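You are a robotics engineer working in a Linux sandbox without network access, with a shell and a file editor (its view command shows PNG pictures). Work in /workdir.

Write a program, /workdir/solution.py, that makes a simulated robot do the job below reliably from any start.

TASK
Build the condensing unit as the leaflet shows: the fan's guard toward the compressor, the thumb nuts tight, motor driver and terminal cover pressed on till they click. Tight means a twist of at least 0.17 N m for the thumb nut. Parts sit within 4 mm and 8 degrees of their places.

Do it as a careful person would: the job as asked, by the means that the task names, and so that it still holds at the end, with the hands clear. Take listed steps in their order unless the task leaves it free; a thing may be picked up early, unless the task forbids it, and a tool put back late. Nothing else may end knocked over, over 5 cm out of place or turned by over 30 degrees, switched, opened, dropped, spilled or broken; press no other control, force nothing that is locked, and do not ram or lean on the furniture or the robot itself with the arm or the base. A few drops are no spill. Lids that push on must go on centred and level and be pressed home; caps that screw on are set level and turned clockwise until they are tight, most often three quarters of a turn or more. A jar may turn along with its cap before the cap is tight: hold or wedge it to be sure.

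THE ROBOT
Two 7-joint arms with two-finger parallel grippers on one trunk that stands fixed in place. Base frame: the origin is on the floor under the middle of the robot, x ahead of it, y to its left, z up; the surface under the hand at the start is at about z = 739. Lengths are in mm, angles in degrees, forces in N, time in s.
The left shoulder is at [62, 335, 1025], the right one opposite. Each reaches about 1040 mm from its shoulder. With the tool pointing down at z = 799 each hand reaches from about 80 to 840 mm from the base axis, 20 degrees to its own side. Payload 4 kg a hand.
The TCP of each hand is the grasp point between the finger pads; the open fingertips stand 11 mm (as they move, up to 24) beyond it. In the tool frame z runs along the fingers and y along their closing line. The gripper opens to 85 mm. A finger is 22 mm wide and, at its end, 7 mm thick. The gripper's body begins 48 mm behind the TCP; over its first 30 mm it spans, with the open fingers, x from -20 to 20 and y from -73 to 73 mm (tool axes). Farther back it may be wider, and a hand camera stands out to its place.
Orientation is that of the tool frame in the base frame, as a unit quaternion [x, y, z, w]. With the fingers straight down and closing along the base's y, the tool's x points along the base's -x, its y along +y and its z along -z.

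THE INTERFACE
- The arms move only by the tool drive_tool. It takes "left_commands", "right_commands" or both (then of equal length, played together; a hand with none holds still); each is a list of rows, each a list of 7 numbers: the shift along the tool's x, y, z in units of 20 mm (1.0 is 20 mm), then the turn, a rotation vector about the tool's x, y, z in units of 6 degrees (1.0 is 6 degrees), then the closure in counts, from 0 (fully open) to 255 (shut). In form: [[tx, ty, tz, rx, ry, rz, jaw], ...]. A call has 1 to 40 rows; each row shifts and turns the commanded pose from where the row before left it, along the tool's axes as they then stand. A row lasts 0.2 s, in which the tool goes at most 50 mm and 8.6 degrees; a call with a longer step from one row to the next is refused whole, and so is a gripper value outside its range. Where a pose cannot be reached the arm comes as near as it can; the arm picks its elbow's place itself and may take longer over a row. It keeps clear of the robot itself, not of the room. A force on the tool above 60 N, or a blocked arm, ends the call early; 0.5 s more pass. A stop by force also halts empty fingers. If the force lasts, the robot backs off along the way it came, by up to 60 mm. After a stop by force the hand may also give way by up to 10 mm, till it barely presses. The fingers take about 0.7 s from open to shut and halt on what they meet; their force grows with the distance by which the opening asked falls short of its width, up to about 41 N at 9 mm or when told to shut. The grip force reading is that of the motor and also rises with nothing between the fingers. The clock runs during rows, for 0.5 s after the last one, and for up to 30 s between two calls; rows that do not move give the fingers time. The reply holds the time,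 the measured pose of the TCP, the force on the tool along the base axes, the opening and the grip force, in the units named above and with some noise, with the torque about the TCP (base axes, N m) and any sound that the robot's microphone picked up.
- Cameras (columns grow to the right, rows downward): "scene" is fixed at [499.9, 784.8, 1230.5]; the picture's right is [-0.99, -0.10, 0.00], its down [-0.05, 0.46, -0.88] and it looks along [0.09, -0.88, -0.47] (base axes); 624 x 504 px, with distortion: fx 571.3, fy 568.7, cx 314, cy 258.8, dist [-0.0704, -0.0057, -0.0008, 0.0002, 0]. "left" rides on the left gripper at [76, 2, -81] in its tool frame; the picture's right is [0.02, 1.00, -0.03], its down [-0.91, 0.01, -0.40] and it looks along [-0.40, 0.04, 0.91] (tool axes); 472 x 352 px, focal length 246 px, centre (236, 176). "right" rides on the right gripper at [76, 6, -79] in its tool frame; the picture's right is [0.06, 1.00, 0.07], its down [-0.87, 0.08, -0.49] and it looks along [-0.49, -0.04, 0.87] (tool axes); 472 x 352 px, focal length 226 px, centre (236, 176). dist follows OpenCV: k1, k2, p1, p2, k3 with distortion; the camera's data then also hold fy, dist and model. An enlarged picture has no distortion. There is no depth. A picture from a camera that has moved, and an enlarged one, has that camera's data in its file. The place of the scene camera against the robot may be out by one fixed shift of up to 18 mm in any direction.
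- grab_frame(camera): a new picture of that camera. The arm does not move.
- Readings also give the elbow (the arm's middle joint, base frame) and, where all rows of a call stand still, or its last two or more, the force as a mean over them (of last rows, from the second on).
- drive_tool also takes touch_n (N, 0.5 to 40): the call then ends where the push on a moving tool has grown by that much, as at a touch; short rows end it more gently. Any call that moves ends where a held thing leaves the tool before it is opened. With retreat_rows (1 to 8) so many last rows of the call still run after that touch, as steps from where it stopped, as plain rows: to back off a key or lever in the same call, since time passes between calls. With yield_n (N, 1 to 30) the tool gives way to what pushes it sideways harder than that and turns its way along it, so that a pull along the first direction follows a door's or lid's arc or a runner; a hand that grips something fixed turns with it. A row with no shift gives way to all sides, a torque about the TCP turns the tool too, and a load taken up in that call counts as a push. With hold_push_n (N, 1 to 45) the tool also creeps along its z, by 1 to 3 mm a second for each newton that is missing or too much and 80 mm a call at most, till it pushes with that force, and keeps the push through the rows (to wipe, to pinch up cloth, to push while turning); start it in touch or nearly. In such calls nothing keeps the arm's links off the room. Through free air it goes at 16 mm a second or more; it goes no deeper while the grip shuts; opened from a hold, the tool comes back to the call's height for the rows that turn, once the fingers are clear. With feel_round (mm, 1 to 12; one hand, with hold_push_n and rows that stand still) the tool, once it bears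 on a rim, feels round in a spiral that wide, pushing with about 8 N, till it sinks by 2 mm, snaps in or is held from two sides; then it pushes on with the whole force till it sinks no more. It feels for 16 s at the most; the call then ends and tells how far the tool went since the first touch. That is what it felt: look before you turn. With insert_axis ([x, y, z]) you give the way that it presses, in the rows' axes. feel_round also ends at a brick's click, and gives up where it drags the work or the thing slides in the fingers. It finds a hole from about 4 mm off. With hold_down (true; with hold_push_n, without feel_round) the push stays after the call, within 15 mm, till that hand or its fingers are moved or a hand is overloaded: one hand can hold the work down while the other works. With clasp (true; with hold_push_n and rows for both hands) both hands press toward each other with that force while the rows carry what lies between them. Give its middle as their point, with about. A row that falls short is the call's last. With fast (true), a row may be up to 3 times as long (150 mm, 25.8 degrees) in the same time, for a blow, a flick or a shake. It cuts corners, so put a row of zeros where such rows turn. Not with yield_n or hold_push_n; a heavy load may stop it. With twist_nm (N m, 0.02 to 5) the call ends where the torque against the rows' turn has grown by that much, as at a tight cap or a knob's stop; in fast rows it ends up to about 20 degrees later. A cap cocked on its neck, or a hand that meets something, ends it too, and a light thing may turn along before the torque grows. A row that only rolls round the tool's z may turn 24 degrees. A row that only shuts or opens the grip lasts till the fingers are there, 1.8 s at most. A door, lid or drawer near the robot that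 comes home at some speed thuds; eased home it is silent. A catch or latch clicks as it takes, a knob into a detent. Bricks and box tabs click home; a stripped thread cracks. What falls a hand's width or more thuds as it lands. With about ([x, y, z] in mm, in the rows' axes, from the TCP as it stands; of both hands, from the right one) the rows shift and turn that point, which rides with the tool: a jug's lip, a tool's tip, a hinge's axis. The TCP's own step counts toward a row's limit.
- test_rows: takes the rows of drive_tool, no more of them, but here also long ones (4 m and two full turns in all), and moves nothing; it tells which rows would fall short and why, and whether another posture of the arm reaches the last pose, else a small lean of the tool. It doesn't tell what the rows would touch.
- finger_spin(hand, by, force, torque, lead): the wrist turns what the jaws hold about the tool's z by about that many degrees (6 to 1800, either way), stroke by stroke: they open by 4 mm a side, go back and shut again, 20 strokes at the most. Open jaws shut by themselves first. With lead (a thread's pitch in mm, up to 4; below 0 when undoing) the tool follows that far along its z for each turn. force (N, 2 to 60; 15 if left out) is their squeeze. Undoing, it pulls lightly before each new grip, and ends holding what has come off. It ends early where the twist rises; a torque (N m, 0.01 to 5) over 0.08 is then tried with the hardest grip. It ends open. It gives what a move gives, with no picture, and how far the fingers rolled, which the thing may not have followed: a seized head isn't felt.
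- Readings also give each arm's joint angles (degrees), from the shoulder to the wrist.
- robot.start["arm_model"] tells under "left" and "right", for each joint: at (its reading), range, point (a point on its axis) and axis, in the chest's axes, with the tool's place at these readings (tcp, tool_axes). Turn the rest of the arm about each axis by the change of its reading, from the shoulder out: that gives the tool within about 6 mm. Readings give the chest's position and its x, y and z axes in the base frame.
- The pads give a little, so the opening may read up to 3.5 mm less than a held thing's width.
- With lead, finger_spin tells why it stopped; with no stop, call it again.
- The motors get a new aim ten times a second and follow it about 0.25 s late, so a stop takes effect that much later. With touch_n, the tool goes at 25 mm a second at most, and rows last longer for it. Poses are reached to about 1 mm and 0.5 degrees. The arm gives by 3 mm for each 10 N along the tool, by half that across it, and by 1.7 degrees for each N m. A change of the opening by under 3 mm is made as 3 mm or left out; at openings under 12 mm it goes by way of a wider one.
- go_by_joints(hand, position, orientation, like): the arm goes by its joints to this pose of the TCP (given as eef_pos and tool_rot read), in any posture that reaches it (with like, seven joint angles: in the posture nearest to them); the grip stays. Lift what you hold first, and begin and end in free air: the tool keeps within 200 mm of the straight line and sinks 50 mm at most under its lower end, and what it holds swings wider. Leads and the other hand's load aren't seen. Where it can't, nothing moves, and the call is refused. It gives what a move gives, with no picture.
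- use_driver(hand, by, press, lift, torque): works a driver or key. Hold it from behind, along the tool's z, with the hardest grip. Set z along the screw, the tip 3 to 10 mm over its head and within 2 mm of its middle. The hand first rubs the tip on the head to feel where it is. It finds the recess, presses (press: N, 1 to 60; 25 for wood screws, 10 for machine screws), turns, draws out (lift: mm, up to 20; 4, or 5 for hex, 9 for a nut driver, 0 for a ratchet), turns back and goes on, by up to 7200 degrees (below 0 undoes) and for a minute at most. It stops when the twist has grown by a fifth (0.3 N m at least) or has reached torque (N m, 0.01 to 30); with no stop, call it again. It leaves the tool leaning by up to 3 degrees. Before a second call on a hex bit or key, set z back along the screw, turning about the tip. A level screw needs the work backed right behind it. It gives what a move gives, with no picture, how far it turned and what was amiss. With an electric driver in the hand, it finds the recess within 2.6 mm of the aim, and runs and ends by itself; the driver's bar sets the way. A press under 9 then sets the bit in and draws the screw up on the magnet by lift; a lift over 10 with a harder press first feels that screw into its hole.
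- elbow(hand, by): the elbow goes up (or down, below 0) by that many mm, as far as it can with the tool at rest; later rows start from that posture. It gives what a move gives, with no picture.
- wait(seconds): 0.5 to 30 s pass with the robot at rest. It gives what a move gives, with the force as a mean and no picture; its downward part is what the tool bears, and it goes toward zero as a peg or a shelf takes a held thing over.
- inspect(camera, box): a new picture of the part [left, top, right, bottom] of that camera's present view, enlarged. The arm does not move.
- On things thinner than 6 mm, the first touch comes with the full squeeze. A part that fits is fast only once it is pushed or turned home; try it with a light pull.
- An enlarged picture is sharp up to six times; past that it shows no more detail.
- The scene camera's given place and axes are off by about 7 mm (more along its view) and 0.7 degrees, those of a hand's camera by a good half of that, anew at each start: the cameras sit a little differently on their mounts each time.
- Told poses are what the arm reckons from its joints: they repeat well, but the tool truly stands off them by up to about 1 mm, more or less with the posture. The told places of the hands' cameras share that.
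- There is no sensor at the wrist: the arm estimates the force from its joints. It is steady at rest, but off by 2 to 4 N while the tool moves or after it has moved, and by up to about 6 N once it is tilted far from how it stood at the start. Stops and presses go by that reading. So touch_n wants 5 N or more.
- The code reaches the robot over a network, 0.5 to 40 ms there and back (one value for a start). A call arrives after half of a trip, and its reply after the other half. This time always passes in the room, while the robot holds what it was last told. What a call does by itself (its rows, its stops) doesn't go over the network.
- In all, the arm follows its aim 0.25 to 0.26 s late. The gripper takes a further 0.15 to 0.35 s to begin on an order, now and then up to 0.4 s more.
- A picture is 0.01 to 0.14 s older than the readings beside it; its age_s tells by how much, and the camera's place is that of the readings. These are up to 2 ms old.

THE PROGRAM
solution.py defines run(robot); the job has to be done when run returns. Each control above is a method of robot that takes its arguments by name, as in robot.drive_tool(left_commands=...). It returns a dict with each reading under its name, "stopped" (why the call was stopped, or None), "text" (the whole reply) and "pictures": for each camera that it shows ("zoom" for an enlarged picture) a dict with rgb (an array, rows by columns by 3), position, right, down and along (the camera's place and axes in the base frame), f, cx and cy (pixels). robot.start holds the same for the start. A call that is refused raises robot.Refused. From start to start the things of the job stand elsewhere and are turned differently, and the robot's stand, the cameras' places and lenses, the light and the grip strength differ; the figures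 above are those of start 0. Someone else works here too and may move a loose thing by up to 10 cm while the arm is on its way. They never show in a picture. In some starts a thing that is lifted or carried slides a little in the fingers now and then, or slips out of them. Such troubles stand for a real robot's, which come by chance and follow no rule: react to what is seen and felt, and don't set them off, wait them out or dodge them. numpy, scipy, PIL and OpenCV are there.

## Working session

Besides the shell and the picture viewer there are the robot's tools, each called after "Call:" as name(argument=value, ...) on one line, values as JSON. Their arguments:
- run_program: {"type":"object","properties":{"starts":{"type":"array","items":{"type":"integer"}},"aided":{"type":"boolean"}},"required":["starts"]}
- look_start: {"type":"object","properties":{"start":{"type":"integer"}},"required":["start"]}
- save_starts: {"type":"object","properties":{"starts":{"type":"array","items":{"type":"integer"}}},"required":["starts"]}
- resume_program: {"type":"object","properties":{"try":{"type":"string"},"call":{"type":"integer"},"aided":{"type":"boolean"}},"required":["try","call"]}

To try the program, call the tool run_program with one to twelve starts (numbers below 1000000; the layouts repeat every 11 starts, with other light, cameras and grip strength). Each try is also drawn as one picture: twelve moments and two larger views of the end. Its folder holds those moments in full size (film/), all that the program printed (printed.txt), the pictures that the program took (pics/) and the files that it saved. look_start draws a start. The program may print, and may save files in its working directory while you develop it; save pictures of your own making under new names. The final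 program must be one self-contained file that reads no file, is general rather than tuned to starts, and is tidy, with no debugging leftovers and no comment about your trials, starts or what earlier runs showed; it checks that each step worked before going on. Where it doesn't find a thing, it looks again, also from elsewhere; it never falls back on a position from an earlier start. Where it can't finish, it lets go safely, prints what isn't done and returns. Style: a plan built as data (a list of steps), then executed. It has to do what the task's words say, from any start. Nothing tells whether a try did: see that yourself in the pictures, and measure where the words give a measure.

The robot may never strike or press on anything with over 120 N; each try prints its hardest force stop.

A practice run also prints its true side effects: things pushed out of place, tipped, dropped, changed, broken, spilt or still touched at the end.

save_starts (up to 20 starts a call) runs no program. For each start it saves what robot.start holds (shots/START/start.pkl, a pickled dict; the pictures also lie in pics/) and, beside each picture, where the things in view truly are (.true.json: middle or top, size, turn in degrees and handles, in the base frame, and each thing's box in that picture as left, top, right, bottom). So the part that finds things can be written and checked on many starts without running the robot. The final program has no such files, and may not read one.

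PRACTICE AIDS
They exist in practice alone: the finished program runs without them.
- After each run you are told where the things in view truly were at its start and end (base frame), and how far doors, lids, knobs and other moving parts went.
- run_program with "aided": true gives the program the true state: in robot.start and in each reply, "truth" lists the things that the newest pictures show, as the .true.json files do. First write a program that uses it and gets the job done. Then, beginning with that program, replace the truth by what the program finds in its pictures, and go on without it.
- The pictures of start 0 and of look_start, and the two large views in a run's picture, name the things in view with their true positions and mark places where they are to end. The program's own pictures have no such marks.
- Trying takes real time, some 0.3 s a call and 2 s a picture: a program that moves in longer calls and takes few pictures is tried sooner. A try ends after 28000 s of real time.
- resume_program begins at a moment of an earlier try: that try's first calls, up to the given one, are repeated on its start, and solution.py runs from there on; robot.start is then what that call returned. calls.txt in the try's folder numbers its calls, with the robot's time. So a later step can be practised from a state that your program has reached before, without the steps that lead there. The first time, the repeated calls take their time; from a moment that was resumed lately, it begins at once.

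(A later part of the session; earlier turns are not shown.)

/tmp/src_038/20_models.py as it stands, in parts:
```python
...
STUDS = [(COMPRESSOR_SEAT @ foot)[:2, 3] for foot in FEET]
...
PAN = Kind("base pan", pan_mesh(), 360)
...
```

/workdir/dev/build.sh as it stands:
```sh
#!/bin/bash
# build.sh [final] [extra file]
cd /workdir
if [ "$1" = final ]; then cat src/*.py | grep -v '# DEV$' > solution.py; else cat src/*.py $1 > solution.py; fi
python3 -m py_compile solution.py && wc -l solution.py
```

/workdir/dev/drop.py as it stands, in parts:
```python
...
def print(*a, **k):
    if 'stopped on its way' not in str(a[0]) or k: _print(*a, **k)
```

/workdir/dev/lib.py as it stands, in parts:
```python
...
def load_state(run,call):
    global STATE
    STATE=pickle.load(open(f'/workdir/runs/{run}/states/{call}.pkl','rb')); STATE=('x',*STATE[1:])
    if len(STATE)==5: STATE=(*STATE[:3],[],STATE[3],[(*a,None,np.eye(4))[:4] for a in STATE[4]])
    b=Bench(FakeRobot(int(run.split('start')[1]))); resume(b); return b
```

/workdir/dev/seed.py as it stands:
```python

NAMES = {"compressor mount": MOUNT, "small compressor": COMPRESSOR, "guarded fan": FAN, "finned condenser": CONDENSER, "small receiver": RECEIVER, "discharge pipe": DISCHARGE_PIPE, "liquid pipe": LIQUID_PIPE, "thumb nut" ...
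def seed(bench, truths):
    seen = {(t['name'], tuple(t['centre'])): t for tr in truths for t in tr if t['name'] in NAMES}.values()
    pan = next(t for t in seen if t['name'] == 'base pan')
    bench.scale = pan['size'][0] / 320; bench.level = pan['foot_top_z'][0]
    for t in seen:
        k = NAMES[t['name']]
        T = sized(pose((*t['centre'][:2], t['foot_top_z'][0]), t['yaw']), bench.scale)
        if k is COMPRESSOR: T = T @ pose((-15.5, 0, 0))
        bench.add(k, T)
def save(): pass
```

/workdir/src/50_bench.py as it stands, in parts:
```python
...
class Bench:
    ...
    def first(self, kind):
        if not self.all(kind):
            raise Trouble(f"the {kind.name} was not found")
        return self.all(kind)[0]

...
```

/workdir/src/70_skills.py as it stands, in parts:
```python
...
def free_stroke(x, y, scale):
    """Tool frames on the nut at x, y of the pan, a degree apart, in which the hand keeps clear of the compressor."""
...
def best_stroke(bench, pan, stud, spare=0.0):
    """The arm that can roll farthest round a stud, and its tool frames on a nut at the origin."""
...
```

View /workdir/runs/039_start308/film.png

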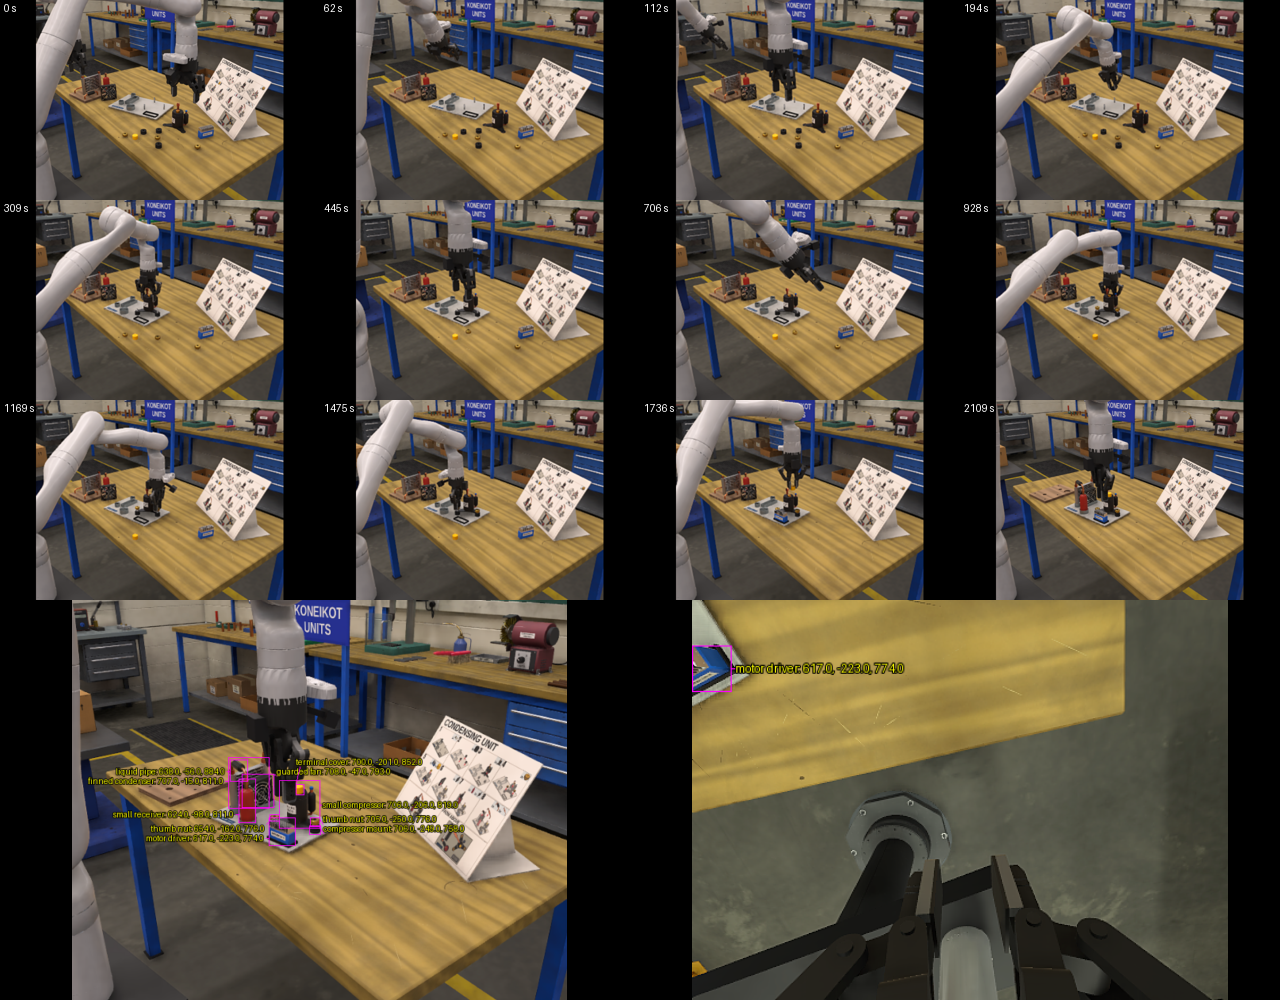

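```bash
cd /workdir && dev/build.sh && cat dev/ev.sh && cat src/55_search.py | grep -v '# DEV$'
```

```text
2187 solution.py
#!/bin/bash
# ev.sh RUN "step" [pattern]: events of a step
awk -v s="== $2" '/== / && !/== trouble/ {on=index($0,s)>0} on' runs/$1/dev.txt | grep -E "${3:-INJECT|examine|TROUBLE|grip|plan move|in hand|down}" | grep -v "was stopped" | sed -E 's/ +/ /g; s/\[ /[/g; s/([0-9]\.[0-9])[0-9]( |\])/\1\2/g' | cut -c1-${W:-170}


# ---------------------------------------------------------------- finding things

STOCK = {PAN: 1, COMPRESSOR: 1, DRIVER: 1, RECEIVER: 1, FAN: 1, CONDENSER: 1, LIQUID_PIPE: 1, DISCHARGE_PIPE: 1,
         MOUNT: 3, COVER: 1, NUT: 3}
SMALL = (MOUNT, COVER, NUT)
BOARDED = (RECEIVER, CONDENSER, LIQUID_PIPE, DISCHARGE_PIPE)
POCKET = pose((0, 0, 6))
FLOORS = 0, 6, 12, 15   # the bench, the board's pockets, the pan, the board
AREA = (230, -1030), (1100, 1030)
REACH = 950             # from a shoulder


def lacking(bench, kind):
    return STOCK[kind] - len(bench.all(kind))


def survey(bench, bearings, out, calibrate=False):
    """Both arms look over the bench from high up."""
    for arm in bench.arms:
        arm.views, pads = [], []
        for bearing in np.multiply(bearings, arm.side):
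            bench.travel(arm, pointing(arm.shoulder + carry(pose(yaw=bearing), (out, 0, 70)), bearing, 38))
            arm.views.append(arm.look())
            pads += arm.look_at_pads() if calibrate else []
        if calibrate:
            arm.calibrate(pads)


def colour_map(bench):
    return ColourMap([view for arm in bench.arms for view in arm.views], bench.level, *AREA)


def find_pan(bench):
    """Looks for the pan while its size isn't known; tells whether it was found."""
    for frame in colour_map(bench).candidates(PAN, [np.eye(4)], 6):
        views = [bench.overlook(frame[:3, 3]).look(carry(frame, PAN.mesh.corners), 45)]
        frames = [sized(turned(frame, flip + yaw), scale)
                  for flip in (0, 180) for yaw in np.linspace(-12, 12, 11) for scale in (0.92, 0.96, 1, 1.04, 1.08)]
        frames = [fit(PAN.mesh, frame, views, [], (5, 5, 0, 0, 0, 3, 3), (5, 3, 2, 1, 0.6))
                  for _, frame in seek(PAN.mesh, frames, views, [], 45, 5)[:6]]
        share, frame = best_of(PAN.mesh, frames, views, [])
        if share > 0.5:
            bench.add(PAN, frame)
            return True
    return False


def triangulate(views, frame):
    """From a far and a near view of the pan: its frame, and the turn that would set the camera right."""
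    frames = [fit(PAN.mesh, seek(PAN.mesh, [frame], [view], [], 8, 2)[0][1], [view], [], (5, 5, 9, 1, 1, 3, 0),
                  (3, 2, 1, 0.6, 0.4, 0.3)) for view in views]
    far, near = (carry(inv(rigid(seen)), view.eye)[2] for view, seen in zip(views, frames))
    drop = views[0].eye[2] - views[1].eye[2]
    ratio = drop / (far - near)
    places = [view.eye + ratio * (seen[:3, 3] - view.eye) for view, seen in zip(views, frames)]
    normal = unit(frames[0][:3, 2]) + unit(frames[1][:3, 2]) + 2 * unit(drop * UP + places[1] - places[0])
    return sized(pose(places[1], heading(frames[1][:, 0])), ratio * scale_of(frame)), np.cross(unit(normal), UP)


def gauge(bench):
    """Measures the size of the parts and the height of the bench, and levels both cameras by the pan."""
    pan, frames = bench.first(PAN), []
    for arm in sorted(bench.arms, key=lambda arm: norm(arm.shoulder - pan.at)):
        bench.travel(arm, arm.vantage(pan.at))
        arm.views.append(arm.look(pan.corners, 10))
        if not arm.move(arm.vantage(pan.at, 140), rest=2):
            raise Trouble("something is in the way over the pan")
        arm.views.append(arm.look(pan.corners, 10))
        _, turn = triangulate(arm.views[-2:], pan.frame)
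        camera, pivot = arm.views[-1].frame, pose(arm.tool[:3, 3])
        arm.correct(inv(camera) @ pivot @ twist([0, 0, 0, *np.degrees(turn)]) @ inv(pivot) @ camera)
        frames.append(triangulate(arm.views[-2:], pan.frame)[0])
        arm.move(arm.vantage(pan.at))
    mean = np.mean(frames, axis=0)
    bench.level, bench.scale = mean[2, 3], scale_of(mean)
    pan.frame = sized(pose(mean[:3, 3], heading(mean[:, 0])), bench.scale)


def ring_contrast(view, frame, others):
    """How clearly the bright rings of the guard show on the side of the fan that its x points to; 0.25 if unseen."""
    radii, angles = np.meshgrid((12, 21, 30, 39), np.radians(np.r_[-60:60:4, 120:240:4]))
    inner, ring, outer = (carry(frame, np.c_[np.full(r.size, 13.5), (r * np.cos(angles)).ravel(),
                                             46 + (r * np.sin(angles)).ravel()]) for r in (radii - 3, radii, radii + 3))
    shown = view.shows(ring, [(FAN.mesh, frame), *others])
    ratio = (view.brightness(ring) + 20) / (np.maximum(view.brightness(inner), view.brightness(outer)) + 20)
    return ((ratio[shown] > 1.15).sum() + 5) / (shown.sum() + 20)


def find_guard(bench, fan):
    """Looks at both sides of the fan and turns its frame so that x points to the guard."""
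    frames = [fan.frame, fan.frame @ pose(yaw=180)]
    views = [bench.overlook(fan.middle + 150 * frame[:3, 0], 240, 40).look(fan.corners) for frame in frames]
    contrasts = [ring_contrast(view, frame, bench.solids(fan)) for view, frame in zip(views, frames)]
    fan.frame = frames[np.argmax(contrasts)]


def find_board(bench, condenser):
    """The board that the condenser stands in."""
    frame = condenser.frame @ inv(POCKET)
    views = [bench.overlook(condenser.at).look(carry(frame, BOARD.mesh.corners), 15)]
    share, frame = locate(BOARD, [frame], views, bench.solids(), 16, 2)
    if share > 0.4:
        bench.add(BOARD, frame)


def note_find(bench, share, frame, kind):
    """Notes a part that is lacking, if enough of its edges show; tells whether it did."""
    known = any(norm(thing.middle - carry(frame, kind.mesh.middle)) < 8
                for rival in rivals(kind) for thing in bench.all(rival))
    if share < 0.62 or known or not lacking(bench, kind):
        return False
    thing = bench.add(kind, frame)
    if kind is FAN:
        find_guard(bench, thing)
    if kind is CONDENSER and not bench.all(BOARD):
        find_board(bench, thing)
    return True


def rivals(kind):
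    return SMALL if kind in SMALL else [kind]


def as_laid_out(bench, kind):
    return [kind.stance(bench.scale) @ (POCKET if kind in BOARDED else np.eye(4))]


def any_way(bench, kind, floors=(0, 12)):
    """The stances in which a part may have come to rest, at these heights over the bench."""
    rests = {UPRIGHT, *kind.rests}
    return [raised(kind.stance(bench.scale, *rest), floor) for rest in rests for floor in floors]


def floors_near(bench, place):
    """The heights of the bench, the pan and the widest tops round a place."""
    points, tops = bench.obstacles() - (*place[:2], bench.level), {}
    for x, y, z in sorted(points[np.linalg.norm(points[:, :2], axis=1) < 30].tolist(), key=itemgetter(2)):
        tops[x // 8, y // 8] = 4 * round(z / 4)
    return [0, 12] + [top for top, _ in Counter(top for top in tops.values() if top > 16).most_common(3)]


def glance(bench, kind, frame):
    """Takes a closer look where a part seems to stand as it was laid out, and notes what is there."""
    views = [bench.overlook(frame[:3, 3]).look(carry(frame, kind.mesh.corners), 20)]
    frames = [turned(frame, yaw) for yaw in ((0, 120, 240) if kind is COMPRESSOR else [0])]
    best = max(((*locate(rival, frames, views, bench.solids(), 20, 18), rival) for rival in rivals(kind)),
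               key=itemgetter(0))
    return note_find(bench, *best)


def settled(bench, kind, frame):
    """A frame that is nearly upright, or nearly on a floor, made just so."""
    if tilt_of(frame) < 4:
        frame = sized(pose(carry(frame, kind.mesh.middle), heading(frame[:, 0])), bench.scale) @ pose(-kind.mesh.middle)
    rise = min(bench.level + bench.scale * np.array(FLOORS) - kind.bottom(frame), key=abs)
    return raised(frame, rise) if rise > -3 else frame


def tumbled(mesh, frame):
    """Frames of a round part with the same middle, and with its axis pointing all round."""
    middle, centred = carry(frame, mesh.middle), sized(pose(), scale_of(frame)) @ pose(-mesh.middle)
    tips = np.degrees(np.arccos(np.linspace(1, -1, 40)))
    return [pose(middle, 137.5 * k, tip) @ centred for k, tip in enumerate(tips)]


def work_out(bench, kind, place, frames, views):
    """How a part lies near a place, in one of the frames or any other way: (support, frame)."""
    mesh, others = kind.mesh, bench.solids()
    stances = pose((*place[:2], bench.level)) @ any_way(bench, kind, floors_near(bench, place))
    found = [locate(kind, [frame], views, [], 24, turn) for group, turn in ((frames, 8), (stances, 180))
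             for frame in group]
    seeds = sorted((frame for _, frame in found), key=lambda frame: support(mesh, frame, views, [], others))[-4:]
    share, frame = roam(mesh, seeds, views, [], (4, 4, 5, 7, 7, 5), 12)
    if kind in SMALL:
        share, frame = roam(mesh, [frame, *tumbled(mesh, frame)], views, [], (3, 3, 3, 12, 12, 12), 6)
    half = mesh.high - mesh.middle
    for shift, radius in ((5, 14), (7, 0), (16, 0), (5, 14), (3, 14)):
        if share < 0.79 and shift < norm(half) / 2:
            turns = np.minimum(np.degrees(shift / np.sqrt(half @ half - half ** 2)), 2 * shift)
            pivot = rigid(frame @ pose(mesh.middle))
            share, frame = roam(mesh, [frame], views, [], (shift, shift, shift, *turns), 25, pivot, radius)
    plain = (support(mesh, frame, views, [], others) > 0.4 and kind.bottom(frame) > bench.level - 5
             and all(view.holds(view.project(carry(frame, mesh.middle)), 15) for view in views))
    return plain * support(mesh, frame, views, others), settled(bench, kind, frame)


def examine(bench, kind, frame, follow=True):
    """Looks from three sides where a part may have come to rest, at or under a frame, and notes what is there.

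    If it half fits somewhere near, it is looked at once more there.
    """
    place, radius = carry(frame, kind.mesh.middle), norm(kind.mesh.high - kind.mesh.middle)
    frames = [raised(frame, -drop) for drop in np.arange(0, min(kind.bottom(frame) - bench.level + 6, 90), 9)]
    ring = lathe([(radius + 15, 0)], "", pose((*place[:2], bench.level)), 8)[0][0]
    region = np.concatenate([ring, *[carry(frame, kind.mesh.corners) for frame in frames]])
    views = [bench.overlook(place, 260, 40, lean).look(region) for lean in (-24, 0, 24)]
    best = max(((*work_out(bench, rival, place, frames, views), rival) for rival in rivals(kind)
                if lacking(bench, rival)), key=itemgetter(0))
    return follow and 0.45 < best[0] < 0.72 and examine(bench, best[2], best[1], False) or note_find(bench, *best)


def odds_of(bench, colours, kind):
    """How likely a part is in each cell: more so near its old place, less so where it was looked for in vain."""
    taken = [thing.middle for thing in bench.things if thing.kind not in (PAN, BOARD)]
    odds = colours.near([arm.shoulder for arm in bench.arms], REACH) * (1.0 - colours.near(taken, 15))
    for place, radius, factor in bench.clues[kind]:
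        odds[colours.near([place], radius)] *= factor
    if kind in BOARDED and not bench.clues[kind]:
        odds *= 0.4 + 0.6 * colours.near([thing.at for thing in bench.things if thing.kind in BOARDED], 180)
    return odds


def search(bench, stances, check):
    """Checks for all that is lacking, where the arms' views show its colours."""
    colours = colour_map(bench)
    for kind in STOCK:
        if lacking(bench, kind):
            colours.blank(bench.solids(*bench.all(BOARD)))
            odds = odds_of(bench, colours, kind)
            for frame in colours.candidates(kind, stances(bench, kind), 4 + 2 * lacking(bench, kind), odds):
                if not check(bench, kind, frame) and check is examine:
                    bench.clues[kind].append((frame[:3, 3], 60, 0.75))
                if not lacking(bench, kind):
                    break
                odds[:] = odds_of(bench, colours, kind)


def comb(bench):
    """Looks over the whole bench anew, if anything is lacking."""
    if any(lacking(bench, kind) for kind in STOCK):
        survey(bench, (55, 30, 5, -25), 600)
        search(bench, any_way, examine)


def prepare(bench):
    """Finds the pan, the measures and the parts."""
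    bench.things = []
    for arm in bench.arms:
        arm.unwind()
    survey(bench, (45, 10, -25), 500, calibrate=True)
    if not find_pan(bench):
        survey(bench, (60, 30, 0, -30), 640)
        find_pan(bench)
    gauge(bench)
    search(bench, as_laid_out, glance)
    comb(bench)


def take_stock(bench, place):
    """Checks the things round a place, and looks for what is lacking: first there, then all over the bench."""
    pan = bench.first(PAN)
    arm = bench.overlook(pan.at)
    if not bench.sight(arm, pan):
        bench.sight(arm, pan, 110, 30)
    loose = [thing for thing in bench.things if thing.kind not in (PAN, BOARD) and not thing.fast
             and not (thing.seat and thing.seat.entry > 10) and (thing.fallen or norm((thing.at - place)[:2]) < 250)]
    lost = [thing for thing in sorted(loose, key=lambda thing: thing.at[1])
            if thing.fallen or not bench.sight(bench.overlook(thing.middle), thing)]
    bench.things = [thing for thing in bench.things if thing not in lost]
    for thing in lost:
        bench.clues[thing.kind] = [(thing.middle, 150, 1.6)]
        examine(bench, thing.kind, thing.frame)
    for arm in bench.arms:
        arm.views = []
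    if any(lacking(bench, kind) for kind in STOCK):
        for aside in ((-70, -130, 0), (60, 0, 0), (-70, 130, 0)):
            arm = bench.overlook(place + aside, slack=40)
            arm.views.append(arm.look())
        search(bench, any_way, examine)
    comb(bench)
```

Call:
run_program(starts=[308,301], aided=true)

```text
start 308: the program ran to its end; ended at 1450 s after 596 calls; force stops 0; side effects: none; picture: runs/040_start308/film.png
truly, at the start (base frame, mm): compressor mount middle [553.0, -300.0, 746.0], turned -79.0 degrees; compressor mount middle [604.0, -345.0, 746.0], turned -85.0 degrees; compressor mount middle [514.0, -421.0, 746.0], turned -91.0 degrees; small compressor middle [696.0, -388.0, 792.0], turned -118.0 degrees; guarded fan middle [699.0, 115.0, 782.0], turned -120.0 degrees; finned condenser middle [689.0, 255.0, 806.0], turned 88.0 degrees; small receiver middle [751.0, 195.0, 806.0], turned -68.0 degrees; discharge pipe middle [691.0, 315.0, 764.0], turned 178.0 degrees; liquid pipe middle [636.0, 195.0, 765.0], turned 178.0 degrees; thumb nut middle [481.0, -259.0, 746.0], turned -94.0 degrees; thumb nut middle [607.0, -547.0, 746.0], turned -70.0 degrees; thumb nut middle [555.0, -381.0, 746.0], turned -90.0 degrees; terminal cover middle [498.0, -304.0, 747.0], turned -121.0 degrees; motor driver middle [707.0, -522.0, 762.0], turned -25.0 degrees; base pan middle [742.0, -101.0, 759.0], turned -80.0 degrees; parts board middle [689.0, 251.0, 746.0], turned -92.0 degrees
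truly, at the end (base frame, mm): compressor mount middle [704.0, -250.0, 758.0], turned -74.0 degrees; compressor mount middle [754.0, -163.0, 758.0], turned -39.0 degrees; compressor mount middle [652.0, -163.0, 758.0], turned -76.0 degrees; small compressor middle [704.0, -207.0, 819.0], turned -90.0 degrees; guarded fan middle [706.0, -48.0, 793.0], turned -90.0 degrees; finned condenser middle [706.0, -17.0, 811.0], turned 90.0 degrees; small receiver middle [623.0, -99.0, 811.0], turned -52.0 degrees; discharge pipe middle [738.0, -97.0, 883.0], turned -108.0 degrees; liquid pipe middle [637.0, -58.0, 884.0], turned 72.0 degrees; thumb nut middle [754.0, -163.0, 776.0], turned -103.0 degrees; thumb nut middle [653.0, -163.0, 776.0], turned -140.0 degrees; thumb nut middle [703.0, -251.0, 776.0], turned 101.0 degrees; terminal cover middle [698.0, -203.0, 852.0], turned -66.0 degrees; motor driver middle [615.0, -224.0, 774.0], turned 90.0 degrees
The condensing unit is built.

start 301: the program ran to its end; ended at 1983 s after 677 calls; force stops 0; side effects: none; picture: runs/040_start301/film.png
truly, at the start (base frame, mm): compressor mount middle [554.0, -301.0, 745.0], turned -58.0 degrees; compressor mount middle [534.0, -137.0, 745.0], turned -71.0 degrees; compressor mount middle [606.0, -256.0, 745.0], turned -89.0 degrees; small compressor middle [775.0, -236.0, 795.0], turned -80.0 degrees; guarded fan middle [671.0, 231.0, 784.0], turned -95.0 degrees; finned condenser middle [710.0, 373.0, 810.0], turned 89.0 degrees; small receiver middle [778.0, 307.0, 810.0], turned 67.0 degrees; discharge pipe middle [711.0, 438.0, 765.0], turned 179.0 degrees; liquid pipe middle [651.0, 306.0, 766.0], turned 179.0 degrees; thumb nut middle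 [583.0, -209.0, 745.0], turned -94.0 degrees; thumb nut middle [537.0, -248.0, 745.0], turned -114.0 degrees; thumb nut middle [577.0, -104.0, 745.0], turned -105.0 degrees; terminal cover middle [635.0, -414.0, 746.0], turned -101.0 degrees; motor driver middle [764.0, -341.0, 762.0], turned 10.0 degrees; base pan middle [752.0, 13.0, 759.0], turned -80.0 degrees
truly, at the end (base frame, mm): compressor mount middle [613.0, -42.0, 757.0], turned -15.0 degrees; compressor mount middle [724.0, -56.0, 757.0], turned -143.0 degrees; compressor mount middle [657.0, -143.0, 757.0], turned -105.0 degrees; small compressor middle [663.0, -96.0, 824.0], turned -98.0 degrees; guarded fan middle [689.0, 74.0, 796.0], turned -98.0 degrees; finned condenser middle [693.0, 110.0, 816.0], turned 82.0 degrees; small receiver middle [591.0, 33.0, 816.0], turned 82.0 degrees; discharge pipe middle [715.0, 18.0, 894.0], turned -115.0 degrees; liquid pipe middle [611.0, 75.0, 895.0], turned -116.0 degrees; thumb nut middle [724.0, -56.0, 778.0], turned -89.0 degrees; thumb nut middle [614.0, -41.0, 778.0], turned 149.0 degrees; thumb nut middle [656.0, -144.0, 778.0], turned 132.0 degrees; terminal cover middle [657.0, -90.0, 860.0], turned -42.0 degrees; motor driver middle [564.0, -102.0, 775.0], turned 82.0 degrees; parts board middle [710.0, 368.0, 744.0], turned -91.0 degrees
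Trouble with 'bring the studs within reach': the base pan is out of reach.
Trouble with 'bring the studs within reach': the base pan is out of reach.
Trouble with 'bring the studs within reach': the base pan is out of reach.
Trouble with 'set the motor driver': the right arm was stopped on its way.
Trouble with 'set the condenser': the condenser has slipped.
The condensing unit is built.
```

```bash
cd /workdir && W=200 dev/ev.sh 040_start301 "bring the studs" . | head -60; ls runs/040_start301/states | sort -n | head -20; sed -n '/^def plan_slide/,/^def sight_nut/p' src/70_skills.py
```

```text
[119] == bring the studs within reach 207
[119] draw near ((-120, 0, 0), array([48., -36., 12.]), -17.553415695066946, ['thumb nut'])
[119] plan move 0.2 (array([640. , -280. , 737.7]), 0)
[119] grip thumb nut ('right', 0, 0, 0, 0.0, 0.0, 0.0)
[121] sight thumb nut [577.1 -103.1 737.7 ] 0.1 moved [0.2 1.0 -0. 0. -0. -0.0] support 0.86
[124] gripped -1.1 42.5 [-0.5 -0.0 -0.2 -0.1 0.0 -0.0] [-0.3 -0.1 -0.2]
[126] in hand thumb nut [0.3 0.0 0.0 -0.0 0.3 0.1] support 0.8 [0.0 -0.0 0.3 -0. 0.1 0. ] 0.88
[128] in hand thumb nut [-0.2 -0.0 0.0 0.0 0.3 -0.0] support 0.8 [-0.7 -0. 0.6 0. -0.3 -0. ] 0.89
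[130] down [-0.1 0.2 0.7] [-1.2 -0.5 5.2]
[133] sight thumb nut [639.6 -279.6 737.7 ] -29.2 moved [-0.4 0.1 -0. 0. -0. 0.8 ] support 0.88
[133] grip mount ('right', 0, 6, 6, 0.0, 0.4, 0.4)
[135] sight mount [723.5 -40.5 750.0] -0.2 moved [-0.1 0.0 0. -0. 0. -0.1] support 0.94
[138] gripped -1.3 12.4 [-0.1 -0.0 -0.5 -0.0 0.0 0.0] [0.7 -0.8 -0.2]
[139] dragged None [10.9 1.1 1. ]
[144] sight base pan [657.1 1.1 737.7 ] -97.7 moved [0.9 2.7 0. 0. -0. -0.9 ] support 0.72
[161] == bring the studs within reach 321
[161] draw near ((-10, 0, 0), array([46., 72., 12.]), -1.4063247131541061, [])
[161] TROUBLE the base pan is out of reach
[161] == trouble 322
[166] sight base pan [657.0 1.2 737.7 ] -97.7 moved [0.1 -0.5 0. 0. -0. 0.0] support 0.72
[169] sight thumb nut [639.1 -279.9 737.7 ] -29.0 moved [-0.3 -0.5 0. -0. 0. 0.1] support 0.82
[170] sight thumb nut [536.9 -247.9 737.7 ] 0.2 moved [0.3 -0. 0. -0. 0. -0.1 ] support 0.83
[171] sight thumb nut [582.8 -209.3 737.7 ] -0.0 moved [0.4 0.1 -0. 0. -0. 0.1] support 0.87
[186] == bring the studs within reach 370
[186] draw near ((-10, 0, 0), array([46., 72., 12.]), -1.4075018455047967, [])
[186] TROUBLE the base pan is out of reach
[186] == trouble 371
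[189] sight base pan [656.9 1.0 737.7 ] -97.7 moved [0.9 -0.3 0. 0. -0. 0.0] support 0.71
[192] sight thumb nut [638.9 -279.8 737.7 ] -28.9 moved [-0.1 0.0 -0. -0. 0. 0.1] support 0.82
[194] sight thumb nut [722.9 -56.4 778.2] -0.3 moved [-1.2 -0.1 0. -0. 0. -0.0] support 0.82
[209] == bring the studs within reach 422
[209] draw near ((-10, 0, 0), array([46., 72., 12.]), -1.4020976211255487, [])
[209] TROUBLE the base pan is out of reach
[209] == trouble 423
[212] sight base pan [657.1 0.9 737.7 ] -97.7 moved [1.1 0.2 0. 0. -0. -0.1] support 0.71
[215] sight motor driver [763.8 -340.4 737.7 ] 9.4 moved [-0.2 -0.3 0. -0. 0. -0.0] support 0.93
[217] sight thumb nut [536.5 -247.8 737.7 ] 0.0 moved [-0.3 0.0 -0. -0. 0. -0.2] support 0.79
[218] sight thumb nut [655.1 -144.7 778.2] 0.2 moved [-0.8 1.2 0. -0. -0. 0.1] support 0.8
[220] sight thumb nut [722.9 -56.4 778.2] -0.3 moved [-0.3 0.0 0. -0. 0. -0.0] support 0.85
2.pkl
74.pkl
89.pkl
104.pkl
119.pkl
144.pkl
161.pkl
171.pkl
186.pkl
194.pkl
209.pkl
220.pkl
235.pkl
341.pkl
414.pkl
485.pkl
494.pkl
509.pkl
527.pkl
536.pkl
def plan_slide(bench, pan):
    """The least slide that brings the studs within reach: by which mount and how far, and the parts in its way."""
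    moves = sorted(((x, y, 0) for x in range(-200, 101, 10) for y in range(-195, 196, 15)), key=norm)
    loose = [thing for thing in bench.things if thing is not pan and not thing.seat]
    least, best = np.inf, None
    for move, mount in itertools.product(moves, bench.all(MOUNT)):
        way = trail(pan.frame, carry(inv(pan.frame), mount.at), move)
        if norm(move) < least and can_turn_nuts(bench, way[-1], 40, 12):
            hit = [thing for thing in loose if swept(thing.points, way, 8)]
            cost = norm(move) + sum(np.inf if thing.kind in (BOARD, *BOARDED) else 100 + 20 * thing.kind.weight
                                    for thing in hit)
            if cost < least:
                least, best = cost, (mount, move, hit)
                note = move, np.round(carry(inv(pan.frame), mount.at)), heading(way[-1][:, 0]) - heading(pan.frame[:, 0]), [thing.kind.name for thing in hit]  # DEV
    if not best:
        raise Trouble("there is no room to draw the pan within reach")
    dev("draw near", note)  # DEV
    return best


def draw_near(bench):
    """Slides the pan over the bench by a mount, so that a hand can stand upright over each stud."""
    pan = bench.first(PAN)
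    mount, move, hit = plan_slide(bench, pan)
    hitch = carry(inv(pan.frame), mount.at)
    for thing in hit:
        def clear(frame, points=thing.kind.points):
            return not swept(carry(frame, points), trail(pan.frame, hitch, move), 30)
        move_part(bench, thing, [(UPRIGHT, clear)], 30)
    arm = bench.nearer_arm(mount.at + move)
    grip = Grips(bench, mount, mount.frame, arms=[arm]).best(mount.frame)
    if not grip:
        raise Trouble("the base pan is out of reach")
    grasp(bench, mount, grip)
    start = arm.tool
    arm.move(pose(move) @ start, pace=6)
    bench.shift(pan, trail(pan.frame, hitch, (arm.tool - start)[:3, 3] * (1, 1, 0))[-1])
    dev("  dragged", arm.reply["stopped"], arm.force)  # DEV
    withdraw(arm)
    if not bench.sight(bench.overlook(pan.at), pan, 30, 25):
        raise Trouble("the base pan did not follow the hand")


def sight_nut(bench, arm, nut, holds):
```

```bash
cd /workdir && cat dev/lib.py dev/slide_test.py dev/ed.py
```

```text
import pickle, json, inspect, sys, glob, os, time
for f in sorted(glob.glob('/workdir/src/*.py')): exec(compile(open(f).read(),f,'exec'))
np.set_printoptions(precision=2,suppress=True,linewidth=200)
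def sheet(ims,cols=3):
    ims=list(ims)
    while len(ims)%cols: ims.append(ims[0]*0)
    return np.vstack([np.hstack(ims[i:i+cols]) for i in range(0,len(ims),cols)])
def overlay(v,items,others=(),text='',gain=1):
    im=np.clip(255*(v.rgb[:,:,::-1]/255)**(1/gain),0,255).astype(np.uint8).copy()
    for mesh,T in items:
        loc,n,rim=v.trace(mesh,T,others,3)
        for p,r in zip(v.project(carry(T,loc)),rim):
            im[int(round(p[1])),int(round(p[0]))]=(255,0,255) if r>.5 else (0,200,0)
    cv2.putText(im,text,(5,15),0,0.5,(0,0,255),1)
    return im
def shift2d(v,mesh,T,others,mm):
    loc,n,rim=v.trace(mesh,T,others)
    P=carry(T,loc); px=v.project(P); k=v.f/v.depth(P).mean()
    b=np.round(np.arctan2(n[:,1],n[:,0])/(np.pi/8)).astype(int)%8
    c=np.zeros(2)
    for R,st in [(mm*k,3),(4,1)]:
        M=v.edge_map(st+1)
        g=np.arange(-R,R+.1,st); G=np.stack(np.meshgrid(g,g),-1).reshape(-1,2)+c
        q=np.clip(np.round(px[None]+G[:,None]).astype(int),0,v.size-1)
        sc=(M[b[None],q[...,1],q[...,0]]*np.where(rim,1,.5)).mean(1); c=G[sc.argmax()]
    return c
def T_of(p,q):
    T=pose(p); T[:3,:3]=Rotation.from_quat(q).as_matrix(); return T
def rectify(v,T,ua,va,ur,vr,k,st=10,off=(0,0,0),gain=1.):
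    U,W=np.meshgrid(np.arange(ur[0],ur[1],1/k),np.arange(vr[0],vr[1],np.sign(vr[1]-vr[0])/k))
    P=np.zeros(U.shape+(3,))+off; P[...,ua]=U; P[...,va]=W
    im=cv2.remap(v.rgb,v.project(carry(T,P)).astype(np.float32),None,cv2.INTER_CUBIC)
    im=(255*(np.clip(im[:,:,::-1],0,255)/255)**(1/gain)).astype(np.uint8).copy()
    for a in range(-400,400,st):
        for b in range(-400,400,st):
            x,y=int(round((a-ur[0])*k)),int(round((b-vr[0])*k*np.sign(vr[1]-vr[0])))
            cv2.circle(im,(x,y),1,(0,255,255) if a and b else (0,0,255),-1)
        if a%(2*st)==0:
            cv2.putText(im,str(a),(int((a-ur[0])*k)-8,10),0,.35,(255,0,0)); cv2.putText(im,str(a),(0,int((a-vr[0])*k*np.sign(vr[1]-vr[0]))+3),0,.35,(255,0,0))
    return im
def unpack(d,gap=85,pads=True,C=np.eye(4)):
    v=View.__new__(View); v.frame=d['frame']@C; v.f=d['f']; v.centre=d['centre']; v.rgb=cv2.imdecode(d['png'],1).astype(np.float32); v.size=np.array(v.rgb.shape[1::-1]); v.maps={}
    v.covers=[(fingers_mesh(gap,pads),d['tool'])]; return v
exec(open('/workdir/dev/seed.py').read().split('def save')[0])
class FakeRobot:
    def __init__(s,n): s.start=pickle.load(open(f'/workdir/shots/{n%11}/start.pkl','rb'))
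    def grab_frame(s,camera): return s.start
def load_survey(n,run='018'):
    D=pickle.load(open(f'/workdir/runs/{run}_start{n}/survey.pkl','rb'))
    b=Bench(FakeRobot(n)); seed(b,D['truth'])
    cf=f'/workdir/dev/cal_{run}_{n}.pkl'
    if not os.path.exists(cf):
        for a in b.arms:
            a.mount,a.gap=D['mount'][a.name]; a.calibrate([unpack(d,pads=False) for d in D['pads'][a.name]])
        pickle.dump({a.name:a.correction for a in b.arms},open(cf,'wb'))
    C=pickle.load(open(cf,'rb'))
    return b,[unpack(d,C=C[a]) for a,d in D['wide']],[(k,T,unpack(d,C=C[a])) for a,k,T,d in D['zoom']]
def load_snap(f):
    D=pickle.load(open(f,'rb')); G=globals()
    return G[D['items'][0][0]],D['items'][0][1],D['seed'],[unpack(d,d['gap']) for d in D['views']],[(G[n].mesh,T) for n,T in D['others'] if n in G],D['views'][0]['tool'],D['views'][0]['gap']
def snaps_of(pat):
    for p in sorted(glob.glob(pat)): yield p.split('/')[-3]+' '+os.path.basename(p)[:-4], load_snap(os.path.dirname(p)+'/'+os.path.basename(p)[:3]+'.pkl')
def load_state(run,call):
    global STATE
    STATE=pickle.load(open(f'/workdir/runs/{run}/states/{call}.pkl','rb')); STATE=('x',*STATE[1:])
    if len(STATE)==5: STATE=(*STATE[:3],[],STATE[3],[(*a,None,np.eye(4))[:4] for a in STATE[4]])
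    b=Bench(FakeRobot(int(run.split('start')[1]))); resume(b); return b
exec(open('dev/lib.py').read())
out=[]
def dev(*a): out.append(a[-1])
rng=np.random.default_rng(int(sys.argv[1])); ims=[]
def draw(b,im,col):
    for t in b.things:
        p=t.points[:,:2]; h=cv2.convexHull(np.c_[(700-p[:,1])/3,(1000-p[:,0])/3].astype(np.int32)); cv2.polylines(im,[h],True,col,1)
for n in range(11):
    b0,_,_=load_survey(n); F=[t.frame.copy() for t in b0.things]; b=b0; s0=b.scale
    for rep in range(2):
        for tries in range(200):
            s=rng.uniform(.92,1.08); b.scale=s
            pan=b.first(PAN); c=F[b.things.index(pan)][:3,3]
            for t,f in zip(b.things,F):
                t.frame=sized(f,s); 
            pan.frame=pose((*rng.uniform(-25,25,2),0))@turned(pan.frame,rng.uniform(-15,15))
            if not any(swept(t.points,[pan.frame],10) for t in b.things if t is not pan): break
        else: print(n,'no layout'); continue
        im=np.zeros((230,470,3),np.uint8); draw(b,im,(120,120,120)); t0=time.time(); out=[]
        try:
            if not is_within_reach(b):
                for seat,t in zip(MOUNT_SEATS,b.all(MOUNT)): t.frame=seat.frame(b); t.seat=seat
                m,move,hit=plan_slide(b,pan); b.shift(pan,trail(pan.frame,carry(inv(pan.frame),m.at),move)[-1])
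        except Trouble as e: out.append(str(e))
        for t in b.things: t.seat=None
        draw(b,im,(0,255,0)); cv2.line(im,(0,170),(470,170),(0,0,255)); cv2.putText(im,f'{n} {s:.2f}',(5,15),0,.5,(255,255,255)); ims.append(im)
        print(n,round(s,2),*out,round(time.time()-t0),'min x',round(pan.corners[:,0].min()),flush=True)
cv2.imwrite(f'view/slide{sys.argv[1]}.png',sheet(ims,4))
def sub(p,a,b):
    p='/workdir/src/'+p; s=open(p).read(); assert s.count(a)==1,(p,a,s.count(a)); open(p,'w').write(s.replace(a,b))
def between(p,a,b,new):
    p='/workdir/src/'+p; s=open(p).read(); i=s.index(a); j=s.index(b,i+1) if b else len(s); open(p,'w').write(s[:i]+new+s[j:])
```

```bash
cd /workdir && cat > /tmp/t.py <<'E'
exec(open('dev/lib.py').read())
for call in (144,161,171,186):
    b=load_state('040_start301',call); pan=b.first(PAN)
    print(call,b.scale,[(len(free_stroke(*s,b.scale)),[(best_stroke(b,pan.frame,s,sp)[0].name,len(best_stroke(b,pan.frame,s,sp)[1])) for sp in (0,3,12)]) for s in STUDS])
E
python3 /tmp/t.py; W=200 dev/ev.sh 040_start301 "set the condenser" . | head -40; W=200 dev/ev.sh 040_start301 "set the motor driver" . | head -40
```

```text
144 1.0266387209611156 [(16, [('right', 16), ('right', 16), ('right', 0)]), (55, [('right', 55), ('right', 55), ('right', 55)]), (71, [('right', 71), ('right', 71), ('right', 71)])]
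161 1.0266387209611156 [(16, [('right', 16), ('right', 16), ('right', 0)]), (55, [('right', 55), ('right', 55), ('right', 55)]), (71, [('right', 71), ('right', 71), ('right', 71)])]
171 1.0266387209611156 [(16, [('right', 16), ('right', 16), ('right', 0)]), (55, [('right', 55), ('right', 55), ('right', 55)]), (71, [('right', 71), ('right', 71), ('right', 71)])]
186 1.0266387209611156 [(16, [('right', 16), ('right', 16), ('right', 0)]), (55, [('right', 55), ('right', 55), ('right', 55)]), (71, [('right', 71), ('right', 71), ('right', 71)])]
[592] == set the condenser 2317
[592] grip condenser ('left', 0, 0, 0, 0.0, 0.0, 6.9)
[594] sight condenser [709.9 372.0 743.8] 88.6 moved [-0.4 -0.3 0. -0. 0. -0.0] support 0.89
[597] gripped -0.0 44.2 [0.1 -0.0 0.7 0.3 0.1 -0.2 ] [-2.5 1.7 -0.3]
[598] TROUBLE the condenser has slipped
[598] == trouble 2327
[601] sight base pan [657.2 1.3 737.7 ] -97.7 moved [-0.2 0.2 0. 0. -0. 0.1] support 0.71
[603] sight liquid pipe [651.5 305.8 743.8] -1.3 moved [-0.2 -0.3 -0. -0. 0. -0.1] support 0.9
[605] sight discharge pipe [711.1 438.3 743.8] -1.3 moved [-0.2 0.0 0. -0. 0. -0.0] support 0.92
[611] work out condenser 0.8 0.8 0.7 5.0 0.74
[611] examine condenser [709.6 372. 835.8] -> condenser [710.1 373.2 810.5] tilt 0.0 bottom 6.1 support 0.85
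[611] == set the condenser 2368
[611] wound left [63.8, 33.0, 56.1, 108.1, 14.9, 22.6, -27.8] [[26.0 24.7 0. 106.7 63.2 40.6 -69.0]]
[614] grip condenser ('left', 0, 0, 0, 0.0, 0.0, 6.9)
[616] sight condenser [710.1 372.3 743.8] 88.6 moved [-0.8 0.0 0. 0. -0. -0.1 ] support 0.88
[619] gripped -0.0 43.6 [-0.1 -0.4 0.1 -0.3 0. -0.0] [-2.8 -0.1 -0.2]
[621] in hand condenser [-0.2 -0.3 0.0 -0.0 0.1 -0.0] support 0.8 [-0.1 -0. -0.0 -0. 0.0 -0. ] 0.74
[623] in hand condenser [0.0 0.2 0.0 -0.0 -0.0 -0.0] support 0.8 [-0.1 0. 0.7 0. -0.0 0. ] 0.85
[624] sight base pan [657.5 1.2 737.7 ] -97.8 moved [0.0 0.3 -0. -0. 0. -0.1] support 0.72
[626] down [0.1 -0.2 0. ] [-1.8 1.8 0.7]
[629] sight condenser [693.4 109.1 750.0] -97.9 moved [0.0 0.3 0. 0. -0. -0.0] support 0.86
[485] == set the motor driver 2004
[485] grip motor driver ('right', 0, 0, 0, 0.0, 0.9, 2.4)
[488] sight motor driver [764.5 -339.9 737.7 ] 9.5 moved [0.8 0.4 -0. -0. -0. 0.0] support 0.97
[491] gripped 0.1 43.1 [-0.0 -0.1 0.1 -0. -0. 0.1] [0.8 0.1 -0.4]
[493] in hand motor driver [-0.1 -0.2 0.1 -0.1 0.1 0.1] support 0.9 [-0.2 -0. 0.2 -0. 0.0 -0. ] 0.93
[494] == trouble 2020
[500] sight base pan [656.8 1.2 737.7 ] -97.7 moved [0.2 -0.0 0. 0. -0. 0.0] support 0.7
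[503] sight terminal cover [635.0 -414.2 737.7 ] 0.2 moved [0.2 0.0 0. -0. 0. 0.1] support 0.93
[509] work out motor driver 0.9 0.9 0.9 -1.0 0.06
[509] examine motor driver [690.8 -252.6 809.0] -> motor driver [718.0 -290.7 763.3] tilt 0.0 bottom 0.0 support 0.93
[509] == set the motor driver 2123
[509] wound right [-66.8, 42.2, -68.0, 107.8, 15.2, 21.8, 3.0] [[-24.0 23.4 -0. 109.2 -64.5 41.2 71.5]]
[512] grip motor driver ('right', 0, 0, 0, 0.0, 0.1, 2.4)
[514] sight motor driver [718. -290.4 737.7 ] 29.6 moved [0.1 0.2 -0. -0. -0. -0.0] support 0.97
[517] gripped 0.1 44.2 [-0.4 -0.8 0.5 -0.1 -0.1 -0.0] [-0.2 1.3 0.9]
[519] in hand motor driver [0.3 -1.0 0.0 -0.2 0.0 -0.0] support 0.9 [0.3 0. 0.1 -0. 0.0 0. ] 0.75
[521] in hand motor driver [0.1 0.1 0.0 0.1 0.8 -0.2 ] support 0.5 slid [0.2 -0. 3.8 0. -0.2 0. ] 0.97
[522] sight base pan [656.5 1.8 737.7 ] -97.7 moved [-0.5 -0.4 -0. -0. 0. -0. ] support 0.85
[524] down [-0.2 0.3 0.5] [0.4 -0.8 3.9]
[527] sight motor driver [563.1 -101.8 750.0] -97.7 moved [0.4 -0.4 0. -0. -0. 0.0] support 0.96
```

```bash
cd /workdir && ls runs | tail -40 | tr '\n' ' '; ls runs/039_start306/film; ls runs/039_start306/pics | head; ls runs/039_start306/pics | wc -l; grep -h "draw near" runs/038_start229/dev.txt; grep -l "not where it was" runs/*/printed.txt | while read f; do echo $f $(grep -h "not where" $f); done | cut -c1-250
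```

```text
029_start100 030_start11 031_start11 032_start200 032_start201 032_start202 032_start203 033_start204 033_start205 033_start206 033_start207 033_start208 033_start209 033_start210 033_start212 034_start205 038_start220 038_start221 038_start222 038_start223 038_start224 038_start225 038_start226 038_start227 038_start228 038_start229 038_start230 039_start300 039_start301 039_start302 039_start303 039_start304 039_start305 039_start306 039_start307 039_start308 039_start309 039_start310 040_start301 040_start308 00_0s.png
01_48s.png
02_97s.png
03_173s.png
04_256s.png
05_358s.png
06_547s.png
07_771s.png
08_1021s.png
09_1275s.png
10_1495s.png
11_1673s.png
000_left.json
000_left.png
000_right.json
000_right.png
000_scene.json
000_scene.png
001_left.json
001_left.png
002_right.json
002_right.png
504
runs/021_start11/printed.txt ! 494 the discharge pipe is not where it was ! 543 the discharge pipe is not where it was ! 592 the discharge pipe is not where it was ! 639 the discharge pipe is not where it was FAILED set the discharge pipe: the discha
runs/021_start16/printed.txt ! 146 the base pan is not where it was
runs/021_start18/printed.txt ! 208 the motor driver is not where it was
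runs/021_start19/printed.txt ! 154 the base pan is not where it was
runs/021_start20/printed.txt ! 402 the condenser is not where it was ! 424 the condenser is not where it was ! 446 the condenser is not where it was ! 468 the condenser is not where it was ! 490 the condenser is not where it was FAILED set the discha
runs/023_start3/printed.txt Trouble with 'set the liquid pipe': the receiver is not where it was. Trouble with 'set the liquid pipe': the receiver is not where it was.
runs/023_start7/printed.txt Trouble with 'set the compressor': the compressor is not where it was.
runs/032_start200/printed.txt Trouble with 'set the compressor': the compressor is not where it was.
runs/033_start208/printed.txt Trouble with 'set mount 1': the mount is not where it was.
runs/038_start223/printed.txt Trouble with 'set the motor driver': the motor driver is not where it was. Trouble with 'press the motor driver home': the motor driver is not where it was.
runs/039_start306/printed.txt Trouble with 'set the terminal cover': the compressor is not where it was.
```

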